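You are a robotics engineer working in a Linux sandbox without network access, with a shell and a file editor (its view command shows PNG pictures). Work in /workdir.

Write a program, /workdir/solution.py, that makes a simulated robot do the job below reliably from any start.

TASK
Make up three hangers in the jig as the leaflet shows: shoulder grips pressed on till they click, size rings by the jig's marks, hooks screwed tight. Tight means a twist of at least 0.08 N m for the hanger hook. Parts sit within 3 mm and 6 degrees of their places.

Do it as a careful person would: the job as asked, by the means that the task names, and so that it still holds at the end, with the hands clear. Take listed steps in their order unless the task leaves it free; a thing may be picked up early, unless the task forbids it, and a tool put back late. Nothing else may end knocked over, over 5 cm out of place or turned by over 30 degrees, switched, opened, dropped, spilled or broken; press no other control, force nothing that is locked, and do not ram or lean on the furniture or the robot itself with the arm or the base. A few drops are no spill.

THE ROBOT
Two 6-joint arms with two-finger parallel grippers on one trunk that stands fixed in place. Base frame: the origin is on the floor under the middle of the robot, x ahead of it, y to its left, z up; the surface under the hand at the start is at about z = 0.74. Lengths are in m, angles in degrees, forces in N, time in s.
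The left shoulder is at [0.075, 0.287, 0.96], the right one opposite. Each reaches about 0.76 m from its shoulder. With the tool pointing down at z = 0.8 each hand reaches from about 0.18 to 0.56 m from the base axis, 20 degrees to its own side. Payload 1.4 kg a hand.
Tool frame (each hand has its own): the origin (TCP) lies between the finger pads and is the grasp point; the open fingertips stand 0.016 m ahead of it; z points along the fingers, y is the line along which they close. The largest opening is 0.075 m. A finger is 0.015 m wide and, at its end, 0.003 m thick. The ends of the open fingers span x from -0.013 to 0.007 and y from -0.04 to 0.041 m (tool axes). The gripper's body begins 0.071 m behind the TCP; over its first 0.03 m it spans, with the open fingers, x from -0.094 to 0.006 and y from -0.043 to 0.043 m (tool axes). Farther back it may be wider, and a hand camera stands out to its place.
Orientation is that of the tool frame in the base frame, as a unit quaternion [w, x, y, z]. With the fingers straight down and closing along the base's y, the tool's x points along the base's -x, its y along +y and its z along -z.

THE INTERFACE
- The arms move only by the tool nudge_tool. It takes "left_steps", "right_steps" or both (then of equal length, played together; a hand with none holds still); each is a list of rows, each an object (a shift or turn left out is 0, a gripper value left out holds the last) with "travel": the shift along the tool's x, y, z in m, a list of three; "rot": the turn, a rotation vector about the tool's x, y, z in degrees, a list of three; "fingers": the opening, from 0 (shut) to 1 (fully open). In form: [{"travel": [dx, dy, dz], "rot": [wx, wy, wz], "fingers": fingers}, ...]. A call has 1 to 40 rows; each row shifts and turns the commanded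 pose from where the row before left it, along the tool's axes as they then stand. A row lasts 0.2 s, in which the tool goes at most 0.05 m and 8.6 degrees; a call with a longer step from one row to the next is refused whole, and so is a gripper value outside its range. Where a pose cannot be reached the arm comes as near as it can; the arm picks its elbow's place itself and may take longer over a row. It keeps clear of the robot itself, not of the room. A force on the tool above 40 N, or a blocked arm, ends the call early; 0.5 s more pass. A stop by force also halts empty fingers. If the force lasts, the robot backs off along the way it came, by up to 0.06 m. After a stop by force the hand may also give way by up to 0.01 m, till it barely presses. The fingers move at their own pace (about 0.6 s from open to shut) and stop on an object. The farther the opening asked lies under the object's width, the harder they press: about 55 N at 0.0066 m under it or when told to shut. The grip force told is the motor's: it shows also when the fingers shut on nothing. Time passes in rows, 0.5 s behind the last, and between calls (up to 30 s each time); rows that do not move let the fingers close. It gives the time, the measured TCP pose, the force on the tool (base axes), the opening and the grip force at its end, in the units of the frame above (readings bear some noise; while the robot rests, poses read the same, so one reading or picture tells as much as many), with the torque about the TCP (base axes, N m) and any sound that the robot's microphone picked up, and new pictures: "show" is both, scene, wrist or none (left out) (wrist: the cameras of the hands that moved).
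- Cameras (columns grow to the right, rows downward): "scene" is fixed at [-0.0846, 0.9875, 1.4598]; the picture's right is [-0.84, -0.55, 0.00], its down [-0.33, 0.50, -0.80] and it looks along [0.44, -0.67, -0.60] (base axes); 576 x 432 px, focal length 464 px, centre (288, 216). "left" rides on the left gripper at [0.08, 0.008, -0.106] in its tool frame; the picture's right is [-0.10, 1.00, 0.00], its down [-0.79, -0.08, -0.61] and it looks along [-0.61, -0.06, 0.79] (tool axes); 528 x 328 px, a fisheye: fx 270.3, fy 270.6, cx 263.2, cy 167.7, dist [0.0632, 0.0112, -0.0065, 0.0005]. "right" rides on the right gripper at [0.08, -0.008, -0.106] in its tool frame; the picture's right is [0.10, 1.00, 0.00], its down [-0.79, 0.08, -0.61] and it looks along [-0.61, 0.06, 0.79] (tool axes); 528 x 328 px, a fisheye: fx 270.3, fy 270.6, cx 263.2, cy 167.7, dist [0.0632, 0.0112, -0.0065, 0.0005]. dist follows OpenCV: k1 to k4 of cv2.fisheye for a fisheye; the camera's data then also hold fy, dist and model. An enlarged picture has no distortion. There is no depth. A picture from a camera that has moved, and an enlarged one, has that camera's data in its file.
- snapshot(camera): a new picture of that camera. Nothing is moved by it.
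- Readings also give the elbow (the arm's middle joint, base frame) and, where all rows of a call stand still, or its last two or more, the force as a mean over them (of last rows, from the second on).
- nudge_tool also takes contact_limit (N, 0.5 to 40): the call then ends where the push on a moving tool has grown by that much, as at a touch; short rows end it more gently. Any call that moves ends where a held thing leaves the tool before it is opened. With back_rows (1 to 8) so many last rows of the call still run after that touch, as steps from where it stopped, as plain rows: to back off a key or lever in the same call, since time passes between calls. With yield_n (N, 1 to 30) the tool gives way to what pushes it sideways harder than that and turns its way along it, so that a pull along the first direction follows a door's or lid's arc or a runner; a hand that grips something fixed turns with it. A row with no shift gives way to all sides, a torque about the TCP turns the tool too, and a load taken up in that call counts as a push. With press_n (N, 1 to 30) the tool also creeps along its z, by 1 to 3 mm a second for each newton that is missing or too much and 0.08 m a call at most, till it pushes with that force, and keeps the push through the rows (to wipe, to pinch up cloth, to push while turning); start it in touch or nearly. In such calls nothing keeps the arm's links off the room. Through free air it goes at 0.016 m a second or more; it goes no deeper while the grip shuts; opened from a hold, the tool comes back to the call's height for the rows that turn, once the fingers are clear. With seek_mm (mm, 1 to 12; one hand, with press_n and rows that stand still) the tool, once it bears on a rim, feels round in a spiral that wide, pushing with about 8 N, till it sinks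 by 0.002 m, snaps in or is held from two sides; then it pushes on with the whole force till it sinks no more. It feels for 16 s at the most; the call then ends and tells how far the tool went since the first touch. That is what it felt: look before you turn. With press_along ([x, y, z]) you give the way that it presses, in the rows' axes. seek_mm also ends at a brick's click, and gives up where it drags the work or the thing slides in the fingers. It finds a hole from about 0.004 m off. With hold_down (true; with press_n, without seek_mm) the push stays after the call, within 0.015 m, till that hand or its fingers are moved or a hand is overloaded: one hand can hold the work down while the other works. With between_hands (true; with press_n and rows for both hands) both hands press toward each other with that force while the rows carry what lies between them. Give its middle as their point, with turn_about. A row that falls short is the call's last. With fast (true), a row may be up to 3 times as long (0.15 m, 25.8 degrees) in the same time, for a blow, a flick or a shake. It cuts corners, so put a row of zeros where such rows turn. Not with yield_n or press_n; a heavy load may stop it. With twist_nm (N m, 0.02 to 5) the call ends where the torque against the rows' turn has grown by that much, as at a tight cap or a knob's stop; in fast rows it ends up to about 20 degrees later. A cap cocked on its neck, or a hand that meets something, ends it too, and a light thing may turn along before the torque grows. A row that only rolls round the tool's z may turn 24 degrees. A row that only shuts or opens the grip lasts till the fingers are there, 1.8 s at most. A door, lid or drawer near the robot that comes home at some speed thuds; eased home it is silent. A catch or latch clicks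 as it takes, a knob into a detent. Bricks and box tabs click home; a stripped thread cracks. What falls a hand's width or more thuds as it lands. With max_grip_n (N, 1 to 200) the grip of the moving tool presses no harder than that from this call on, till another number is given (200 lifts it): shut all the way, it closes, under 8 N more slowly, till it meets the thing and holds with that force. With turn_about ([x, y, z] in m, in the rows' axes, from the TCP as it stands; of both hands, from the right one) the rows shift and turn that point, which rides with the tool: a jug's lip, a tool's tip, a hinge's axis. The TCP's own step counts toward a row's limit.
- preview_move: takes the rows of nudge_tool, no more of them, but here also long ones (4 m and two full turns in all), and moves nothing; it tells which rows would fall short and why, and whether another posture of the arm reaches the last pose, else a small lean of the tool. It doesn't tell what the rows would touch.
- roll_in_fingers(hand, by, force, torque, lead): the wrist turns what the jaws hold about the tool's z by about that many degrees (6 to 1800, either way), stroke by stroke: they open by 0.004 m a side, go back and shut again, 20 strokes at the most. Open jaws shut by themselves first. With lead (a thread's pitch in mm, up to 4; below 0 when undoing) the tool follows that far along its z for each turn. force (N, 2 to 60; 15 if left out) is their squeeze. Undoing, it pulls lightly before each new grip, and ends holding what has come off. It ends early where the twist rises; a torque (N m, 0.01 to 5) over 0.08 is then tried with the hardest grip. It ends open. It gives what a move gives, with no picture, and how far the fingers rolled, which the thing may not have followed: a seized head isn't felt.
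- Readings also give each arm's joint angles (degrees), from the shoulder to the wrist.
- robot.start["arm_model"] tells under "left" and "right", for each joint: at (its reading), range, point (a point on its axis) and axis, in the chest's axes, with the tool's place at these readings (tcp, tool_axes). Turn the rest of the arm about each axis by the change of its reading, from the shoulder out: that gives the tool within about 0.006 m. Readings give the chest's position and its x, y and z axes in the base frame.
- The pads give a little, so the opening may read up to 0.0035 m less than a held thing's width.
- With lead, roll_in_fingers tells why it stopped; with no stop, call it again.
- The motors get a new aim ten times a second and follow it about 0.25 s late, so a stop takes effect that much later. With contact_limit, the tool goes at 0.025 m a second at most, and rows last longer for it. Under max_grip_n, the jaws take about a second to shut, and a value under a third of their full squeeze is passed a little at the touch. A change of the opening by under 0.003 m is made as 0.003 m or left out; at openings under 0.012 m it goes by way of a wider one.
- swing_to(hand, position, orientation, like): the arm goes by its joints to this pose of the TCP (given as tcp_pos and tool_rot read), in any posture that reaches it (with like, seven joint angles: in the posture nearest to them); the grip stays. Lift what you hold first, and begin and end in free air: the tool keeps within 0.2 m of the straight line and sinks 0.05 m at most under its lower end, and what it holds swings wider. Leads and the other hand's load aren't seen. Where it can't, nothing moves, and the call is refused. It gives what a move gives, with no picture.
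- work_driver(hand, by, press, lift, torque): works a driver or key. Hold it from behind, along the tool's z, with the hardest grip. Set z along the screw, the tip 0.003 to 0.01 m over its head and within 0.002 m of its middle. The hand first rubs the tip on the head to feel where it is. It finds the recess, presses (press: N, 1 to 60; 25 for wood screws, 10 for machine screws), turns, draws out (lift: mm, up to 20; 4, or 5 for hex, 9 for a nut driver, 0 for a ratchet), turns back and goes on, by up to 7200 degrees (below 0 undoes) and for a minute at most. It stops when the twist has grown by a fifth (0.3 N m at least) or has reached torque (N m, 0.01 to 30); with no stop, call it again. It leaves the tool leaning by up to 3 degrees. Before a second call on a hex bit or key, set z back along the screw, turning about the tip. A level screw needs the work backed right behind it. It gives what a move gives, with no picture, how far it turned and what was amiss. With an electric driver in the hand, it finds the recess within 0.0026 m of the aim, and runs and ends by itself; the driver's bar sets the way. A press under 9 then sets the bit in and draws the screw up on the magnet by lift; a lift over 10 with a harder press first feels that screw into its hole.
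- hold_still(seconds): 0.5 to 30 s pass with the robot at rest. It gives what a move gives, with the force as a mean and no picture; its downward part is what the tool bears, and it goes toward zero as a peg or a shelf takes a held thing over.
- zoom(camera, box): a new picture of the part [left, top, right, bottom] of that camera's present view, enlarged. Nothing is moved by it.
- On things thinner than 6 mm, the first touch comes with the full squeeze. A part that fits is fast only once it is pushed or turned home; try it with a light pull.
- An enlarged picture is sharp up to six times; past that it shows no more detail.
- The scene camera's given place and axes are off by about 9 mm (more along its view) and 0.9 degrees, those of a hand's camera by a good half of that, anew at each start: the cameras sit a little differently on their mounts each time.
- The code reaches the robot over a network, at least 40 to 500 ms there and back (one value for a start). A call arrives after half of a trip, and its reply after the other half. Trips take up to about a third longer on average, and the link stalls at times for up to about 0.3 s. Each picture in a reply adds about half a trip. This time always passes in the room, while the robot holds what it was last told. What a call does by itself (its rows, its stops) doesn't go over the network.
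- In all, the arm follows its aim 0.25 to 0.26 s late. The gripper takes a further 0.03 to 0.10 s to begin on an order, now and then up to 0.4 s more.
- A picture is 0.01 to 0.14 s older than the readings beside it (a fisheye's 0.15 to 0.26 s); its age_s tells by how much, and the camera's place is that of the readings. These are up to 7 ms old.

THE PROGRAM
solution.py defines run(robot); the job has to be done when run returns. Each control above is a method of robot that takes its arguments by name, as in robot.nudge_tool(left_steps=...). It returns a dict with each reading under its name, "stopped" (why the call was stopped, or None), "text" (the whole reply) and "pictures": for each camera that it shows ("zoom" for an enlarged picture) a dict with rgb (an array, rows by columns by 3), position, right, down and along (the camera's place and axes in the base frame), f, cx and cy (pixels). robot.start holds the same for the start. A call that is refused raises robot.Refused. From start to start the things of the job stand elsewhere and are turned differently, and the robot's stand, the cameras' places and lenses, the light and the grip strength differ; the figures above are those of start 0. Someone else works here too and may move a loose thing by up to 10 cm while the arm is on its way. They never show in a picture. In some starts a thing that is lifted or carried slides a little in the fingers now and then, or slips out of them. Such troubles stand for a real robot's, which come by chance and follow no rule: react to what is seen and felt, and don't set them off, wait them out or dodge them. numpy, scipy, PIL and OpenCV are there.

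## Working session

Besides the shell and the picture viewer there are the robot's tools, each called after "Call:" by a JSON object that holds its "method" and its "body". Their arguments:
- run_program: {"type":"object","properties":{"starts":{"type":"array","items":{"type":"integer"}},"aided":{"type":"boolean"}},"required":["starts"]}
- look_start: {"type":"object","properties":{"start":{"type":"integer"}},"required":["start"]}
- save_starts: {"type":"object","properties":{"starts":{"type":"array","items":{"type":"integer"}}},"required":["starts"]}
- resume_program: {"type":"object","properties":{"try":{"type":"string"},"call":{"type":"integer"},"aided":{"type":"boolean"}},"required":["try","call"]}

Start 0 reads:
clock: 0.0
left_tcp_pos: [0.2541, 0.0934, 1.0091]
left_tool_rot: [-0.001, 0.006, 1.0, -0.007]
left_force: [0.8, 0.1, -0.2]
left_ft_torque: [0.01, -0.01, -0.01]
left_finger_gap: 0.075
left_grasp_force: 0.0
left_joint angles: [40.7, 9.4, 0.0, 87.8, 82.4, 89.3, 40.0]
left_elbow: [0.108, 0.259, 1.2199]
right_tcp_pos: [0.2965, -0.1521, 0.9864]
right_tool_rot: [0.0, -0.007, 1.0, -0.001]
right_force: [-0.2, -0.7, -0.4]
right_ft_torque: [-0.01, 0.01, 0.01]
right_finger_gap: 0.075
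right_grasp_force: 0.0
right_joint angles: [28.0, 10.0, 0.0, 92.3, 77.8, 90.1, 27.2]
right_elbow: [0.118, -0.269, 1.22]
chest position: [0.0001, 0.0, 0.96]
chest axes: [[1.0, -0.0004, 0.0], [0.0004, 1.0, 0.0], [0.0, 0.0, 1.0]]
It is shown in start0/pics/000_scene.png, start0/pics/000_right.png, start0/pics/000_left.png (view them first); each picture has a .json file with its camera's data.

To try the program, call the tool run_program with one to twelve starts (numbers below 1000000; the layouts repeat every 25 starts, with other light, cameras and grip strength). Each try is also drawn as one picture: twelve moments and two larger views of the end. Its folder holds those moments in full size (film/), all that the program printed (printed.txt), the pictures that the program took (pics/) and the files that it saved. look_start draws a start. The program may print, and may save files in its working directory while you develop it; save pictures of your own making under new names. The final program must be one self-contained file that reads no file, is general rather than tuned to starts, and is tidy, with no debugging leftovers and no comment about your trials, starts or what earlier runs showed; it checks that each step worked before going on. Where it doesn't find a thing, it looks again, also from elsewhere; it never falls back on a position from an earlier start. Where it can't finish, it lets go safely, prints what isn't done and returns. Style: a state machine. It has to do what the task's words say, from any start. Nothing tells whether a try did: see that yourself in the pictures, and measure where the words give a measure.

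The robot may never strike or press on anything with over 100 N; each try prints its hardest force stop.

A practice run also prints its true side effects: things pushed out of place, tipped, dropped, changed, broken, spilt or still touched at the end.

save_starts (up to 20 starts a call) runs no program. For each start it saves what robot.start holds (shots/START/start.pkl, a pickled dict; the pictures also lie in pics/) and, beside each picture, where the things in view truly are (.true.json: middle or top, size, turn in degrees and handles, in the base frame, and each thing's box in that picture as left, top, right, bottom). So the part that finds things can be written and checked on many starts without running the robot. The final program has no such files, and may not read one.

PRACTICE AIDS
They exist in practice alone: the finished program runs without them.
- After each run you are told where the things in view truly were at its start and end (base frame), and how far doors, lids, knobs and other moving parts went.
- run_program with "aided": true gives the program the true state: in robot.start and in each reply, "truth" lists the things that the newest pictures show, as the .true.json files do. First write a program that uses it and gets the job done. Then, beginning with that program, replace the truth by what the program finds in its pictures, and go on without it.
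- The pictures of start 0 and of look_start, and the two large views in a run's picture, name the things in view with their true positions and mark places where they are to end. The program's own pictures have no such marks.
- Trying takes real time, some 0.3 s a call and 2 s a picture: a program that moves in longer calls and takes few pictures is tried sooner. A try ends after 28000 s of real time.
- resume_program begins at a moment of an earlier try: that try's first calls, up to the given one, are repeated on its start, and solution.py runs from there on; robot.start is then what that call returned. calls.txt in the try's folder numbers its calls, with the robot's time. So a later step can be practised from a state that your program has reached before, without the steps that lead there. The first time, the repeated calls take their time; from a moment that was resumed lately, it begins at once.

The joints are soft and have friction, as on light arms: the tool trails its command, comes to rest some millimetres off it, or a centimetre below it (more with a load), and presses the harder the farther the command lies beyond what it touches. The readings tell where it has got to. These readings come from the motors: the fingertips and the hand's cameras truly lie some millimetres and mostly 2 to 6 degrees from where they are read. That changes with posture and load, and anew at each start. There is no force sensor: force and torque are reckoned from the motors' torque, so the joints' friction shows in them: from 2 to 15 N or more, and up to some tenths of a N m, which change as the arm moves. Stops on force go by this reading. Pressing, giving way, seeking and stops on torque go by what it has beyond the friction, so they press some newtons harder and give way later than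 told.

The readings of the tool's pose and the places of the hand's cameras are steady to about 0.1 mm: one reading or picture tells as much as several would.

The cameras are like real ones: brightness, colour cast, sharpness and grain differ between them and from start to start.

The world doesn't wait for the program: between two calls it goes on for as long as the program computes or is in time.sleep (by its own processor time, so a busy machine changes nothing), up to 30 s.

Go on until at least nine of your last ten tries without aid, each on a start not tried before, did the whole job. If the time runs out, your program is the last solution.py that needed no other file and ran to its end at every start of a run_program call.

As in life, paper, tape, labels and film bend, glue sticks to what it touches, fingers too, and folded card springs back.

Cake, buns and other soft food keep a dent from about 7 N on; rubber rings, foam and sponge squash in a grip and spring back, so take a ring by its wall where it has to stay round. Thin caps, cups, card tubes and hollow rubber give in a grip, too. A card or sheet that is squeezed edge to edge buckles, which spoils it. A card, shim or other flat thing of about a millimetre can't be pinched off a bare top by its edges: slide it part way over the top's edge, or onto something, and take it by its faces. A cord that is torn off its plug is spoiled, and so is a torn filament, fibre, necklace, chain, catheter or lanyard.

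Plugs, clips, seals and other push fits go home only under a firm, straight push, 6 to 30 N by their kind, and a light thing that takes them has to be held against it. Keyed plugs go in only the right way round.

```bash
cd /workdir; ls -laR . | head -50; cat start0/pics/*.json; nproc; free -g; python3 -V; pip list 2>/dev/null | head -50
```

```text
.:
total 16
drwxr-xr-x  4 agent agent 4096 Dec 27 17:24 .
drwxr-xr-x 22 root  root  4096 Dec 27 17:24 ..
drwxr-xr-x  2 agent agent 4096 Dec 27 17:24 pics
drwxr-xr-x  3 agent agent 4096 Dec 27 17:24 start0

./pics:
total 8
drwxr-xr-x 2 agent agent 4096 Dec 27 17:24 .
drwxr-xr-x 4 agent agent 4096 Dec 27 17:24 ..

./start0:
total 12
drwxr-xr-x 3 agent agent 4096 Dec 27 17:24 .
drwxr-xr-x 4 agent agent 4096 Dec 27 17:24 ..
drwxr-xr-x 2 agent agent 4096 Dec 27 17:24 pics

./start0/pics:
total 900
drwxr-xr-x 2 agent agent   4096 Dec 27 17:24 .
drwxr-xr-x 3 agent agent   4096 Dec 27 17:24 ..
-rw-r--r-- 1 agent agent    274 Jan  1  1970 000_left.json
-rw-r--r-- 1 agent agent 250386 Jan  1  1970 000_left.png
-rw-r--r-- 1 agent agent    274 Jan  1  1970 000_right.json
-rw-r--r-- 1 agent agent 259249 Jan  1  1970 000_right.png
-rw-r--r-- 1 agent agent    197 Jan  1  1970 000_scene.json
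-rw-r--r-- 1 agent agent 381827 Jan  1  1970 000_scene.png
{"position": [0.174, 0.1039, 1.1151], "right": [0.1106, 0.9937, -0.0139], "down": [0.7874, -0.079, 0.6113], "along": [0.6064, -0.0785, -0.7913], "f": 270.3, "cx": 263.2, "cy": 167.7, "fy": 270.6, "dist": [0.0632, 0.0112, -0.0065, 0.0005], "model": "fisheye", "age_s": 0.187}{"position": [0.2174, -0.1603, 1.0928], "right": [-0.1105, 0.9939, -0.0031], "down": [0.786, 0.0893, 0.6118], "along": [0.6083, 0.0651, -0.791], "f": 270.3, "cx": 263.2, "cy": 167.7, "fy": 270.6, "dist": [0.0632, 0.0112, -0.0065, 0.0005], "model": "fisheye", "age_s": 0.195}{"position": [-0.0846, 0.9875, 1.4598], "right": [-0.8374, -0.5466, 0.0], "down": [-0.3257, 0.499, -0.803], "along": [0.439, -0.6725, -0.5959], "f": 463.7, "cx": 288.0, "cy": 216.0, "age_s": 0.072}2
               total        used        free      shared  buff/cache   available
Mem:               3           0           3           0           0           3
Swap:              0           0           0
Python 3.13.15
```

View /workdir/start0/pics/000_scene.png

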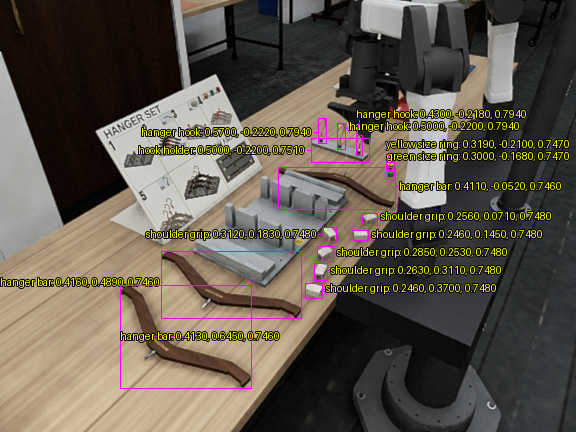

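View /workdir/start0/pics/000_right.png

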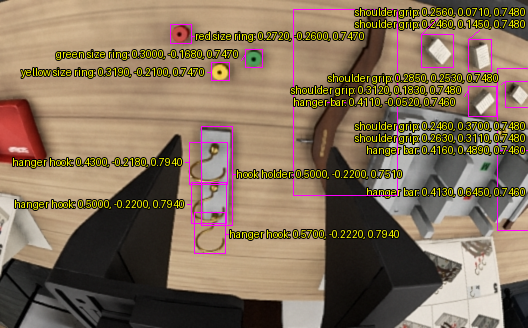

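View /workdir/start0/pics/000_left.png

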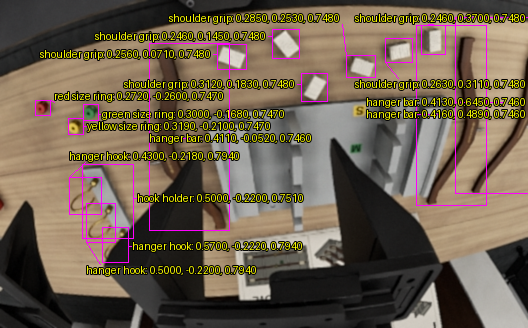

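Call:
{"method": "save_starts", "body": {"starts": [0,1,2,3,4,5,6,7,8,9,10,11]}}

```text
shots/0: start.pkl, pics/000_scene.true.json, pics/000_right.true.json, pics/000_left.true.json
shots/1: start.pkl, pics/000_scene.true.json, pics/000_right.true.json, pics/000_left.true.json
shots/2: start.pkl, pics/000_scene.true.json, pics/000_right.true.json, pics/000_left.true.json
shots/3: start.pkl, pics/000_scene.true.json, pics/000_right.true.json, pics/000_left.true.json
shots/4: start.pkl, pics/000_scene.true.json, pics/000_right.true.json, pics/000_left.true.json
shots/5: start.pkl, pics/000_scene.true.json, pics/000_right.true.json, pics/000_left.true.json
shots/6: start.pkl, pics/000_scene.true.json, pics/000_right.true.json, pics/000_left.true.json
shots/7: start.pkl, pics/000_scene.true.json, pics/000_right.true.json, pics/000_left.true.json
shots/8: start.pkl, pics/000_scene.true.json, pics/000_right.true.json, pics/000_left.true.json
shots/9: start.pkl, pics/000_scene.true.json, pics/000_right.true.json, pics/000_left.true.json
shots/10: start.pkl, pics/000_scene.true.json, pics/000_right.true.json, pics/000_left.true.json
shots/11: start.pkl, pics/000_scene.true.json, pics/000_right.true.json, pics/000_left.true.json
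```

```bash
cd /workdir; ls -R shots | head -30; cat shots/0/pics/*scene*.true.json; python3 -c "
import pickle
d=pickle.load(open('shots/0/start.pkl','rb'))
for k,v in d.items():
    if k!='pictures': print(k, v)
print({k:{kk:(vv if kk!='rgb' else vv.shape) for kk,vv in v.items()} for k,v in d['pictures'].items()})
"; python3 -c "import numpy,scipy,cv2,PIL;print(numpy.__version__,scipy.__version__,cv2.__version__,PIL.__version__)"; python3 -c "import matplotlib"; python3 -c "import torch"; python3 -c "import sklearn"; python3 -c "import numba"; which gcc g++ cc
```

```text
shots:
0
1
10
11
2
3
4
5
6
7
8
9

shots/0:
pics
start.pkl

shots/0/pics:
000_left.json
000_left.png
000_left.true.json
000_right.json
000_right.png
000_right.true.json
000_scene.json
000_scene.png
000_scene.true.json

shots/1:
{"time_s": 0.0, "things": [{"name": "hanger bar", "centre": [0.416, 0.489, 0.746], "size": [0.36, 0.012, 0.099], "yaw": -177.0, "tilt": 90, "foot_top_z": [0.74, 0.752], "box": [161, 251, 301, 318]}, {"name": "red size ring", "centre": [0.272, -0.26, 0.747], "size": [0.02, 0.019, 0.014], "yaw": -74.0, "tilt": 0, "foot_top_z": [0.74, 0.754]}, {"name": "hanger bar", "centre": [0.413, 0.645, 0.746], "size": [0.36, 0.012, 0.099], "yaw": 174.0, "tilt": 90, "foot_top_z": [0.74, 0.752], "box": [120, 285, 251, 388]}, {"name": "green size ring", "centre": [0.3, -0.168, 0.747], "size": [0.02, 0.019, 0.014], "yaw": 92.0, "tilt": 0, "foot_top_z": [0.74, 0.754], "box": [387, 170, 394, 177]}, {"name": "hanger bar", "centre": [0.411, -0.052, 0.746], "size": [0.36, 0.012, 0.099], "yaw": 3.0, "tilt": 90, "foot_top_z": [0.74, 0.752], "box": [278, 167, 395, 209]}, {"name": "yellow size ring", "centre": [0.319, -0.21, 0.747], "size": [0.02, 0.019, 0.014], "yaw": -114.0, "tilt": 0, "foot_top_z": [0.74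, 0.754], "box": [386, 162, 394, 170]}, {"name": "hanger hook", "centre": [0.57, -0.222, 0.794], "size": [0.049, 0.012, 0.084], "yaw": -92.0, "tilt": 0, "foot_top_z": [0.752, 0.836], "box": [318, 118, 326, 143]}, {"name": "shoulder grip", "centre": [0.246, 0.37, 0.748], "size": [0.032, 0.021, 0.016], "yaw": -170.0, "tilt": 0, "foot_top_z": [0.74, 0.756], "box": [305, 283, 322, 298]}, {"name": "shoulder grip", "centre": [0.263, 0.311, 0.748], "size": [0.032, 0.021, 0.016], "yaw": 101.0, "tilt": 0, "foot_top_z": [0.74, 0.756], "box": [314, 263, 327, 280]}, {"name": "hanger hook", "centre": [0.5, -0.22, 0.794], "size": [0.049, 0.012, 0.084], "yaw": -92.0, "tilt": 0, "foot_top_z": [0.752, 0.836], "box": [337, 123, 345, 149]}, {"name": "shoulder grip", "centre": [0.285, 0.253, 0.748], "size": [0.032, 0.021, 0.016], "yaw": -109.0, "tilt": 0, "foot_top_z": [0.74, 0.756], "box": [317, 246, 333, 261]}, {"name": "shoulder grip", "centre": [0.246, 0.145, 0.748], "size": [0.032, 0.021, 0.016], "yaw": -146.0, "tilt": 0, "foot_top_z": [0.74, 0.756], "box": [353, 230, 368, 240]}, {"name": "hanger hook", "centre": [0.43, -0.218, 0.794], "size": [0.049, 0.012, 0.084], "yaw": -92.0, "tilt": 0, "foot_top_z": [0.752, 0.836], "box": [356, 135, 362, 155]}, {"name": "shoulder grip", "centre": [0.312, 0.183, 0.748], "size": [0.032, 0.021, 0.016], "yaw": 148.0, "tilt": 0, "foot_top_z": [0.74, 0.756], "box": [323, 227, 336, 241]}, {"name": "shoulder grip", "centre": [0.256, 0.071, 0.748], "size": [0.032, 0.021, 0.016], "yaw": -119.0, "tilt": 0, "foot_top_z": [0.74, 0.756], "box": [362, 213, 377, 225]}, {"name": "hook holder", "centre": [0.5, -0.22, 0.751], "size": [0.044, 0.19, 0.022], "yaw": -92.0, "tilt": 0, "foot_top_z": [0.74, 0.762], "box": [311, 138, 369, 162]}]}stopped None
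text clock: 0.0
left_tcp_pos: [0.2541, 0.0934, 1.0091]
left_tool_rot: [-0.001, 0.006, 1.0, -0.007]
left_force: [0.8, 0.1, -0.2]
left_ft_torque: [0.01, -0.01, -0.01]
left_finger_gap: 0.075
left_grasp_force: 0.0
left_joint angles: [40.7, 9.4, 0.0, 87.8, 82.4, 89.3, 40.0]
left_elbow: [0.108, 0.259, 1.2199]
right_tcp_pos: [0.2965, -0.1521, 0.9864]
right_tool_rot: [0.0, -0.007, 1.0, -0.001]
right_force: [-0.2, -0.7, -0.4]
right_ft_torque: [-0.01, 0.01, 0.01]
right_finger_gap: 0.075
right_grasp_force: 0.0
right_joint angles: [28.0, 10.0, 0.0, 92.3, 77.8, 90.1, 27.2]
right_elbow: [0.118, -0.269, 1.22]
chest position: [0.0001, 0.0, 0.96]
chest axes: [[1.0, -0.0004, 0.0], [0.0004, 1.0, 0.0], [0.0, 0.0, 1.0]]
clock 0.0
left_tcp_pos [0.2541, 0.0934, 1.0091]
left_tool_rot [-0.001, 0.006, 1.0, -0.007]
left_force [0.8, 0.1, -0.2]
left_ft_torque [0.01, -0.01, -0.01]
left_finger_gap 0.075
left_grasp_force 0.0
left_joint angles [40.7, 9.4, 0.0, 87.8, 82.4, 89.3, 40.0]
left_elbow [0.108, 0.259, 1.2199]
right_tcp_pos [0.2965, -0.1521, 0.9864]
right_tool_rot [0.0, -0.007, 1.0, -0.001]
right_force [-0.2, -0.7, -0.4]
right_ft_torque [-0.01, 0.01, 0.01]
right_finger_gap 0.075
right_grasp_force 0.0
right_joint angles [28.0, 10.0, 0.0, 92.3, 77.8, 90.1, 27.2]
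right_elbow [0.118, -0.269, 1.22]
chest position [0.0001, 0.0, 0.96]
chest axes [[1.0, -0.0004, 0.0], [0.0004, 1.0, 0.0], [0.0, 0.0, 1.0]]
arm_model {'left': {'at': [40.67, 9.38, 0.0, 87.85, 82.37, 89.34, 39.97], 'range': [[-148.0, 173.0], [-88.0, 118.0], [0.0, 0.0], [2.0, 175.0], [-88.0, 88.0], [2.0, 178.0], [-118.0, 118.0]], 'point': [[0.06, 0.3, -0.0409], [0.0752, 0.2869, 0.0], [0.0752, 0.2869, 0.0], [0.1078, 0.2589, 0.2605], [0.2979, 0.0956, 0.2892], [0.3283, 0.0695, 0.2154], [0.2982, 0.0948, 0.1799]], 'axis': [[0.0, 0.0, -1.0], [0.6517, 0.7585, 0.0], [0.0, 0.0, 0.0], [0.6517, 0.7585, 0.0], [0.6517, 0.7585, 0.0], [0.7585, -0.6516, 0.0069], [0.0022, 0.0133, 0.9999]], 'slides': [False, False, False, False, False, False, False], 'tcp': [0.2539, 0.0936, 0.049], 'tool_axes': [[-0.9999, 0.0123, 0.0021], [0.0122, 0.9998, -0.0133], [-0.0022, -0.0133, -0.9999]]}, 'right': {'at': [27.99, 9.96, 0.0, 92.28, 77.82, 90.12, 27.2], 'range': [[-148.0, 173.0], [-88.0, 118.0], [0.0, 0.0], [2.0, 175.0], [-88.0, 88.0], [2.0, 178.0], [-118.0, 118.0]], 'point': [[0.06, -0.3, -0.0409], [0.0776, -0.2906, 0.0], [0.0776, -0.2906, 0.0], [0.118, -0.2692, 0.26], [0.3406, -0.1508, 0.2667], [0.3755, -0.1324, 0.1927], [0.3406, -0.151, 0.1574]], 'axis': [[0.0, 0.0, 1.0], [-0.4693, 0.8831, 0.0], [0.0, 0.0, 0.0], [-0.4693, 0.8831, 0.0], [-0.4693, 0.8831, 0.0], [-0.8831, -0.4693, 0.001], [0.0001, -0.0022, -1.0]], 'slides': [False, False, False, False, False, False, False], 'tcp': [0.2966, -0.1519, 0.0264], 'tool_axes': [[-0.9999, -0.0137, -0.0001], [-0.0137, 0.9999, -0.0022], [0.0001, -0.0022, -1.0]]}}
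{'scene': {'position': array([-0.0846,  0.9875,  1.4598]), 'right': array([-0.8374, -0.5466,  0.    ]), 'down': array([-0.3257,  0.499 , -0.803 ]), 'along': array([ 0.439 , -0.6725, -0.5959]), 'f': 463.7, 'cx': 288.0, 'cy': 216.0, 'age_s': 0.072, 'rgb': (432, 576, 3)}, 'right': {'position': array([ 0.2174, -0.1603,  1.0928]), 'right': array([-0.1105,  0.9939, -0.0031]), 'down': array([0.786 , 0.0893, 0.6118]), 'along': array([ 0.6083,  0.0651, -0.791 ]), 'f': 270.3, 'cx': 263.2, 'cy': 167.7, 'fy': 270.6, 'dist': array([ 0.0632,  0.0112, -0.0065,  0.0005]), 'model': 'fisheye', 'age_s': 0.195, 'rgb': (328, 528, 3)}, 'left': {'position': array([0.174 , 0.1039, 1.1151]), 'right': array([ 0.1106,  0.9937, -0.0139]), 'down': array([ 0.7874, -0.079 ,  0.6113]), 'along': array([ 0.6064, -0.0785, -0.7913]), 'f': 270.3, 'cx': 263.2, 'cy': 167.7, 'fy': 270.6, 'dist': array([ 0.0632,  0.0112, -0.0065,  0.0005]), 'model': 'fisheye', 'age_s': 0.187, 'rgb': (328, 528, 3)}}
2.3.5 1.16.1 4.12.0 12.3.0Traceback (most recent call last):
  File "<string>", line 1, in <module>
    import matplotlib
ModuleNotFoundError: No module named 'matplotlib'
Traceback (most recent call last):
  File "<string>", line 1, in <module>
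    import torch
ModuleNotFoundError: No module named 'torch'
Traceback (most recent call last):
  File "<string>", line 1, in <module>
    import sklearn
ModuleNotFoundError: No module named 'sklearn'
Traceback (most recent call last):
  File "<string>", line 1, in <module>
    import numba
ModuleNotFoundError: No module named 'numba'
which: no gcc in (/usr/local/sbin:/usr/local/bin:/usr/sbin:/usr/bin:/sbin:/bin)
which: no g++ in (/usr/local/sbin:/usr/local/bin:/usr/sbin:/usr/bin:/sbin:/bin)
which: no cc in (/usr/local/sbin:/usr/local/bin:/usr/sbin:/usr/bin:/sbin:/bin)
```

```bash
cd /workdir; cat > solution.py <<'E'
def run(robot):
    for box in ([90,70,270,250],[100,80,190,170],[170,70,260,160],[110,150,200,240],[170,130,270,220],[190,160,370,300],[200,200,300,290],[270,165,360,255],[290,200,390,305],[110,240,310,400],[300,105,400,185]):
        r=robot.zoom(camera='scene',box=box)
        print(r['text'])
        print({k:(v if k!='rgb' else v.shape) for k,v in r['pictures']['zoom'].items()})
E
python3 -c "
import pickle,cv2,numpy as np
ims=[pickle.load(open(f'shots/{i}/start.pkl','rb'))['pictures']['scene']['rgb'] for i in range(12)]
cv2.imwrite('m.png',np.vstack([np.hstack(ims[i*3:i*3+3]) for i in range(4)])[:,:,::-1])
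"
```

```text
(no output)
```

Call:
{"method": "run_program", "body": {"starts": [0], "aided": true}}

```text
start 0: the program ran to its end; ended at 4 s after 11 calls; force stops 0; side effects: none; picture: runs/002_start0/film.png
truly, at the start (base frame, m): hanger bar middle [0.416, 0.489, 0.746], turned -177.0 degrees; red size ring middle [0.272, -0.26, 0.747], turned -74.0 degrees; hanger bar middle [0.413, 0.645, 0.746], turned 174.0 degrees; green size ring middle [0.3, -0.168, 0.747], turned 92.0 degrees; hanger bar middle [0.411, -0.052, 0.746], turned 3.0 degrees; yellow size ring middle [0.319, -0.21, 0.747], turned -114.0 degrees; hanger hook middle [0.57, -0.222, 0.794], turned -92.0 degrees; shoulder grip middle [0.246, 0.37, 0.748], turned -170.0 degrees; shoulder grip middle [0.263, 0.311, 0.748], turned 101.0 degrees; hanger hook middle [0.5, -0.22, 0.794], turned -92.0 degrees; shoulder grip middle [0.285, 0.253, 0.748], turned -109.0 degrees; shoulder grip middle [0.246, 0.145, 0.748], turned -146.0 degrees; hanger hook middle [0.43, -0.218, 0.794], turned -92.0 degrees; shoulder grip middle [0.312, 0.183, 0.748], turned 148.0 degrees; shoulder grip middle [0.256, 0.071, 0.748], turned -119.0 degrees; hook holder middle [0.5, -0.22, 0.751], turned -92.0 degrees
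truly, at the end (base frame, m): hanger bar middle [0.416, 0.489, 0.746], turned -177.0 degrees; red size ring middle [0.272, -0.26, 0.747], turned -74.0 degrees; hanger bar middle [0.413, 0.645, 0.746], turned 174.0 degrees; green size ring middle [0.3, -0.168, 0.747], turned 92.0 degrees; hanger bar middle [0.411, -0.052, 0.746], turned 3.0 degrees; yellow size ring middle [0.319, -0.21, 0.747], turned -114.0 degrees; hanger hook middle [0.57, -0.222, 0.794], turned -92.0 degrees; shoulder grip middle [0.246, 0.37, 0.748], turned -170.0 degrees; shoulder grip middle [0.263, 0.311, 0.748], turned 101.0 degrees; hanger hook middle [0.5, -0.22, 0.794], turned -92.0 degrees; shoulder grip middle [0.285, 0.253, 0.748], turned -109.0 degrees; shoulder grip middle [0.246, 0.145, 0.748], turned -146.0 degrees; hanger hook middle [0.43, -0.218, 0.794], turned -92.0 degrees; shoulder grip middle [0.312, 0.183, 0.748], turned 148.0 degrees; shoulder grip middle [0.256, 0.071, 0.748], turned -119.0 degrees; hook holder middle [0.5, -0.22, 0.751], turned -92.0 degrees
.4, 'cy': 700.8, 'age_s': 0.095, 'rgb': (432, 576, 3)}
4.80 times; it has an f, cx and cy of its own
{'position': array([-0.0846,  0.9875,  1.4598]), 'right': array([-0.8374, -0.5466,  0.    ]), 'down': array([-0.3257,  0.499 , -0.803 ]), 'along': array([ 0.439 , -0.6725, -0.5959]), 'f': 2225.7, 'cx': 926.4, 'cy': 316.8, 'age_s': 0.093, 'rgb': (432, 576, 3)}
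4.80 times; it has an f, cx and cy of its own
{'position': array([-0.0846,  0.9875,  1.4598]), 'right': array([-0.8374, -0.5466,  0.    ]), 'down': array([-0.3257,  0.499 , -0.803 ]), 'along': array([ 0.439 , -0.6725, -0.5959]), 'f': 2225.7, 'cx': 614.4, 'cy': 412.8, 'age_s': 0.071, 'rgb': (432, 576, 3)}
3.09 times; it has an f, cx and cy of its own
{'position': array([-0.0846,  0.9875,  1.4598]), 'right': array([-0.8374, -0.5466,  0.    ]), 'down': array([-0.3257,  0.499 , -0.803 ]), 'along': array([ 0.439 , -0.6725, -0.5959]), 'f': 1430.8, 'cx': 312.7, 'cy': 172.8, 'age_s': 0.069, 'rgb': (432, 576, 3)}
4.80 times; it has an f, cx and cy of its own
{'position': array([-0.0846,  0.9875,  1.4598]), 'right': array([-0.8374, -0.5466,  0.    ]), 'down': array([-0.3257,  0.499 , -0.803 ]), 'along': array([ 0.439 , -0.6725, -0.5959]), 'f': 2225.7, 'cx': 470.4, 'cy': 76.8, 'age_s': 0.081, 'rgb': (432, 576, 3)}
4.80 times; it has an f, cx and cy of its own
{'position': array([-0.0846,  0.9875,  1.4598]), 'right': array([-0.8374, -0.5466,  0.    ]), 'down': array([-0.3257,  0.499 , -0.803 ]), 'along': array([ 0.439 , -0.6725, -0.5959]), 'f': 2225.7, 'cx': 158.4, 'cy': 244.8, 'age_s': 0.092, 'rgb': (432, 576, 3)}
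4.11 times; it has an f, cx and cy of its own
{'position': array([-0.0846,  0.9875,  1.4598]), 'right': array([-0.8374, -0.5466,  0.    ]), 'down': array([-0.3257,  0.499 , -0.803 ]), 'along': array([ 0.439 , -0.6725, -0.5959]), 'f': 1907.7, 'cx': 74.1, 'cy': 65.8, 'age_s': 0.094, 'rgb': (432, 576, 3)}
2.70 times; it has an f, cx and cy of its own
{'position': array([-0.0846,  0.9875,  1.4598]), 'right': array([-0.8374, -0.5466,  0.    ]), 'down': array([-0.3257,  0.499 , -0.803 ]), 'along': array([ 0.439 , -0.6725, -0.5959]), 'f': 1251.9, 'cx': 498.6, 'cy': -64.8, 'age_s': 0.082, 'rgb': (432, 576, 3)}
5.40 times; it has an f, cx and cy of its own
{'position': array([-0.0846,  0.9875,  1.4598]), 'right': array([-0.8374, -0.5466,  0.    ]), 'down': array([-0.3257,  0.499 , -0.803 ]), 'along': array([ 0.439 , -0.6725, -0.5959]), 'f': 2503.9, 'cx': -46.8, 'cy': 599.4, 'age_s': 0.076, 'rgb': (432, 576, 3)}
```

View /workdir/m.png

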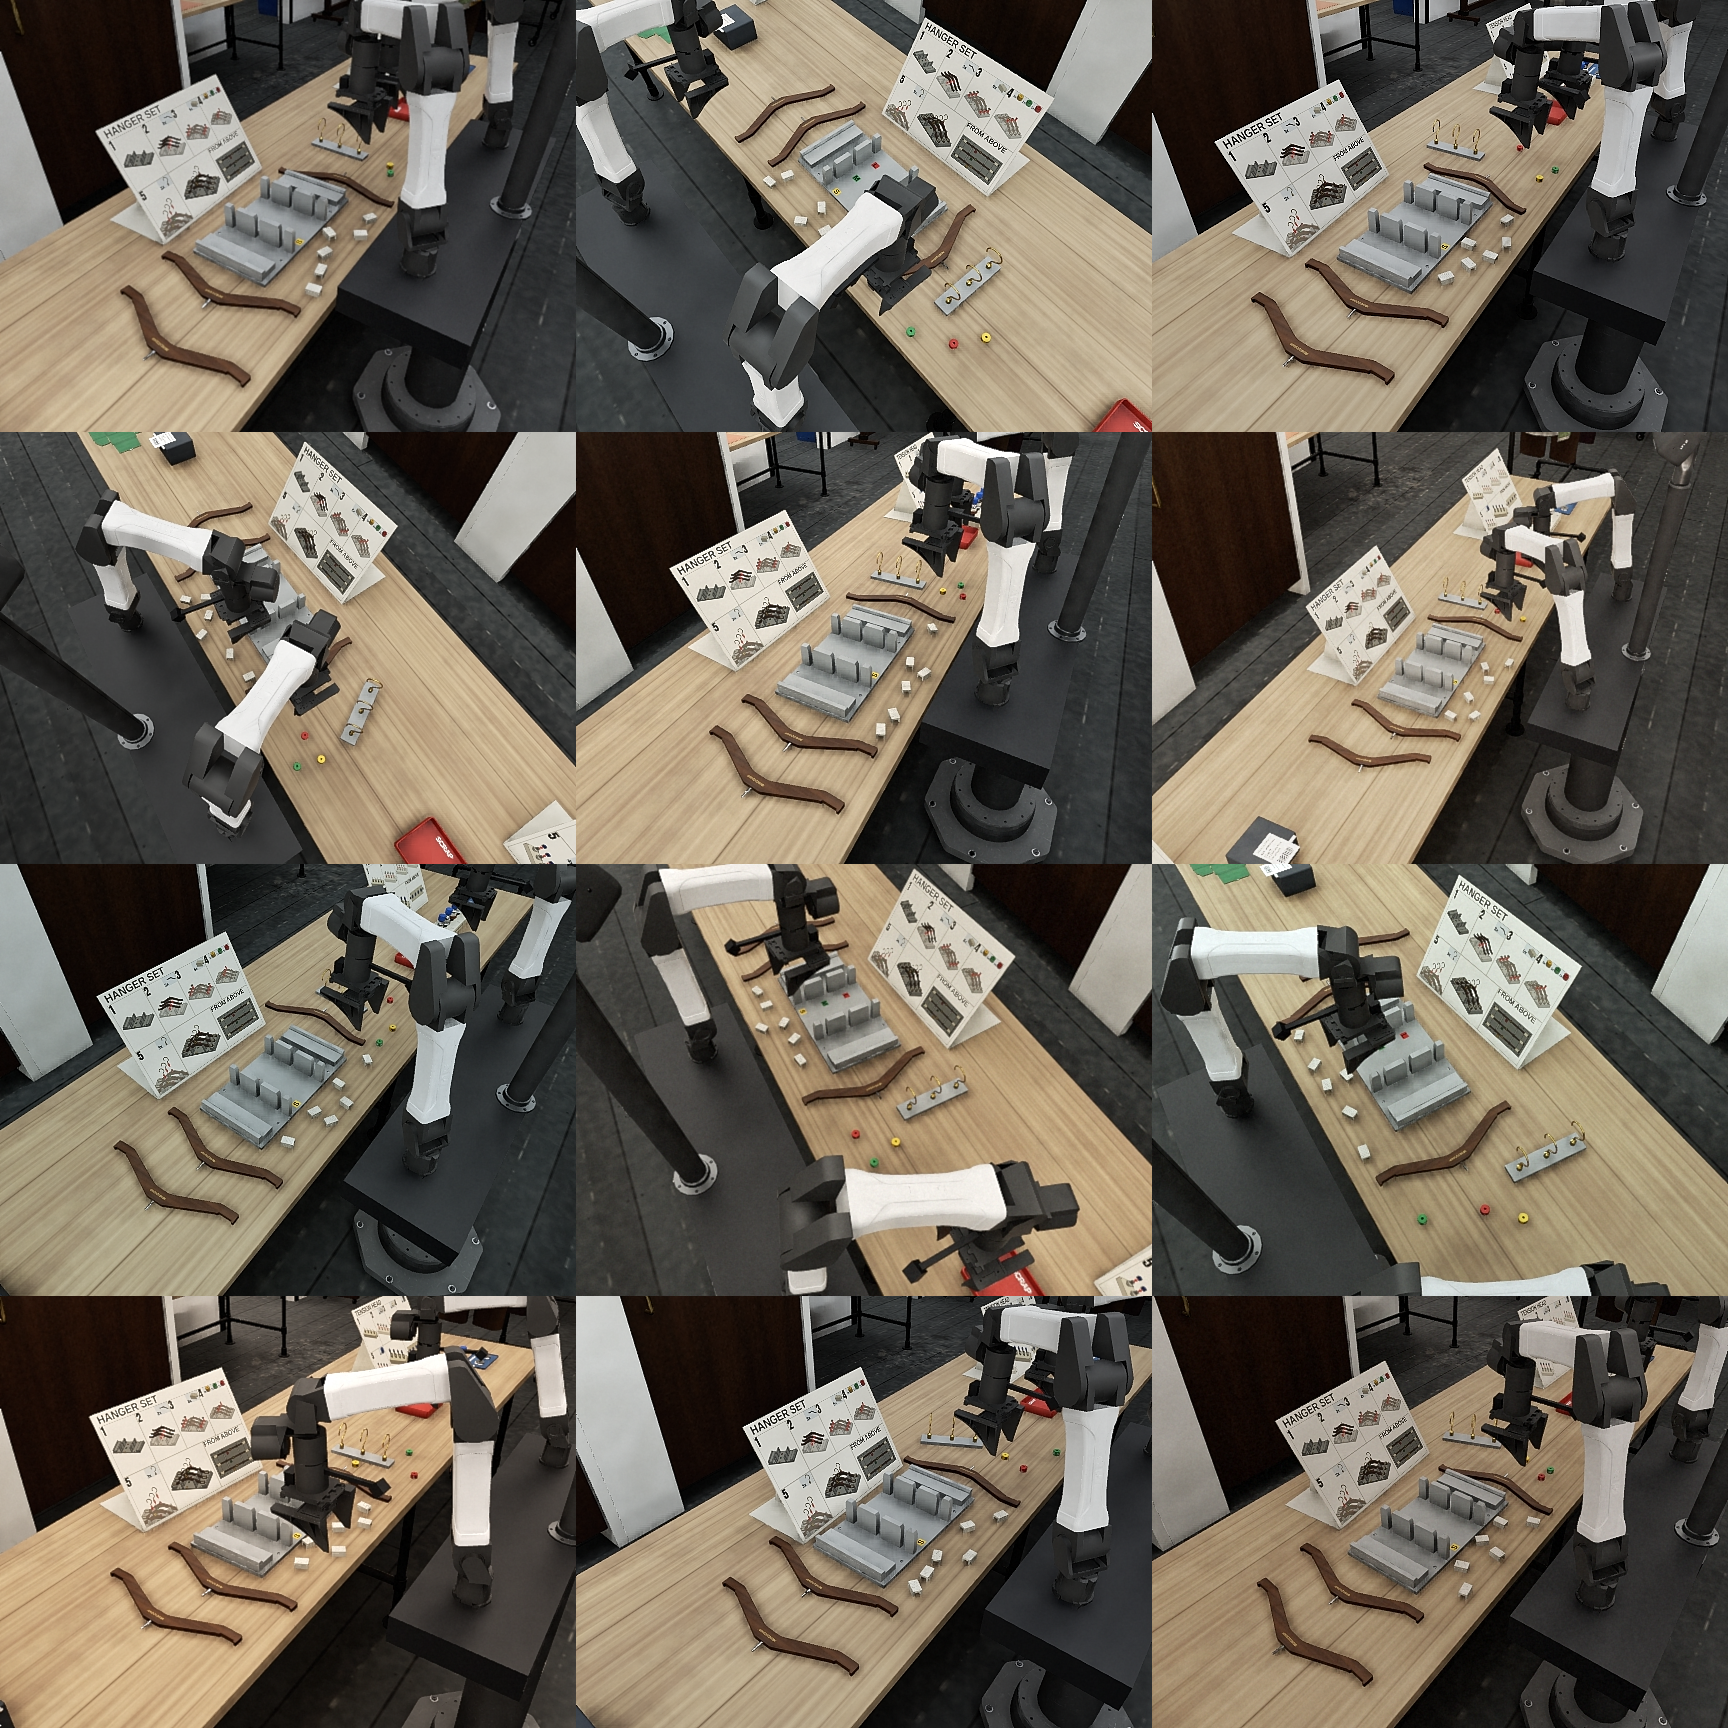

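```bash
cd /workdir; ls -R runs/002_start0; python3 -c "
import cv2,glob,numpy as np
f=sorted(glob.glob('runs/002_start0/pics/*zoom*.png'));print(f)
ims=[cv2.imread(x) for x in f]
cv2.imwrite('m.png',np.vstack([np.hstack(ims[1:3]),np.hstack(ims[3:5])]))
cv2.imwrite('m2.png',np.vstack([np.hstack(ims[5:8]),np.hstack(ims[8:11])]))
"
```

```text
runs/002_start0:
calls.txt
film
film.png
pics
printed.txt
solution.py

runs/002_start0/film:
00_0s.png
01_0s.png
02_0s.png
03_0s.png
04_0s.png
05_0s.png
06_4s.png
07_4s.png
08_4s.png
09_4s.png
10_4s.png
11_4s.png

runs/002_start0/pics:
000_left.json
000_left.png
000_right.json
000_right.png
000_scene.json
000_scene.png
001_zoom.json
001_zoom.png
002_zoom.json
002_zoom.png
003_zoom.json
003_zoom.png
004_zoom.json
004_zoom.png
005_zoom.json
005_zoom.png
006_zoom.json
006_zoom.png
007_zoom.json
007_zoom.png
008_zoom.json
008_zoom.png
009_zoom.json
009_zoom.png
010_zoom.json
010_zoom.png
011_zoom.json
011_zoom.png
['runs/002_start0/pics/001_zoom.png', 'runs/002_start0/pics/002_zoom.png', 'runs/002_start0/pics/003_zoom.png', 'runs/002_start0/pics/004_zoom.png', 'runs/002_start0/pics/005_zoom.png', 'runs/002_start0/pics/006_zoom.png', 'runs/002_start0/pics/007_zoom.png', 'runs/002_start0/pics/008_zoom.png', 'runs/002_start0/pics/009_zoom.png', 'runs/002_start0/pics/010_zoom.png', 'runs/002_start0/pics/011_zoom.png']
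```

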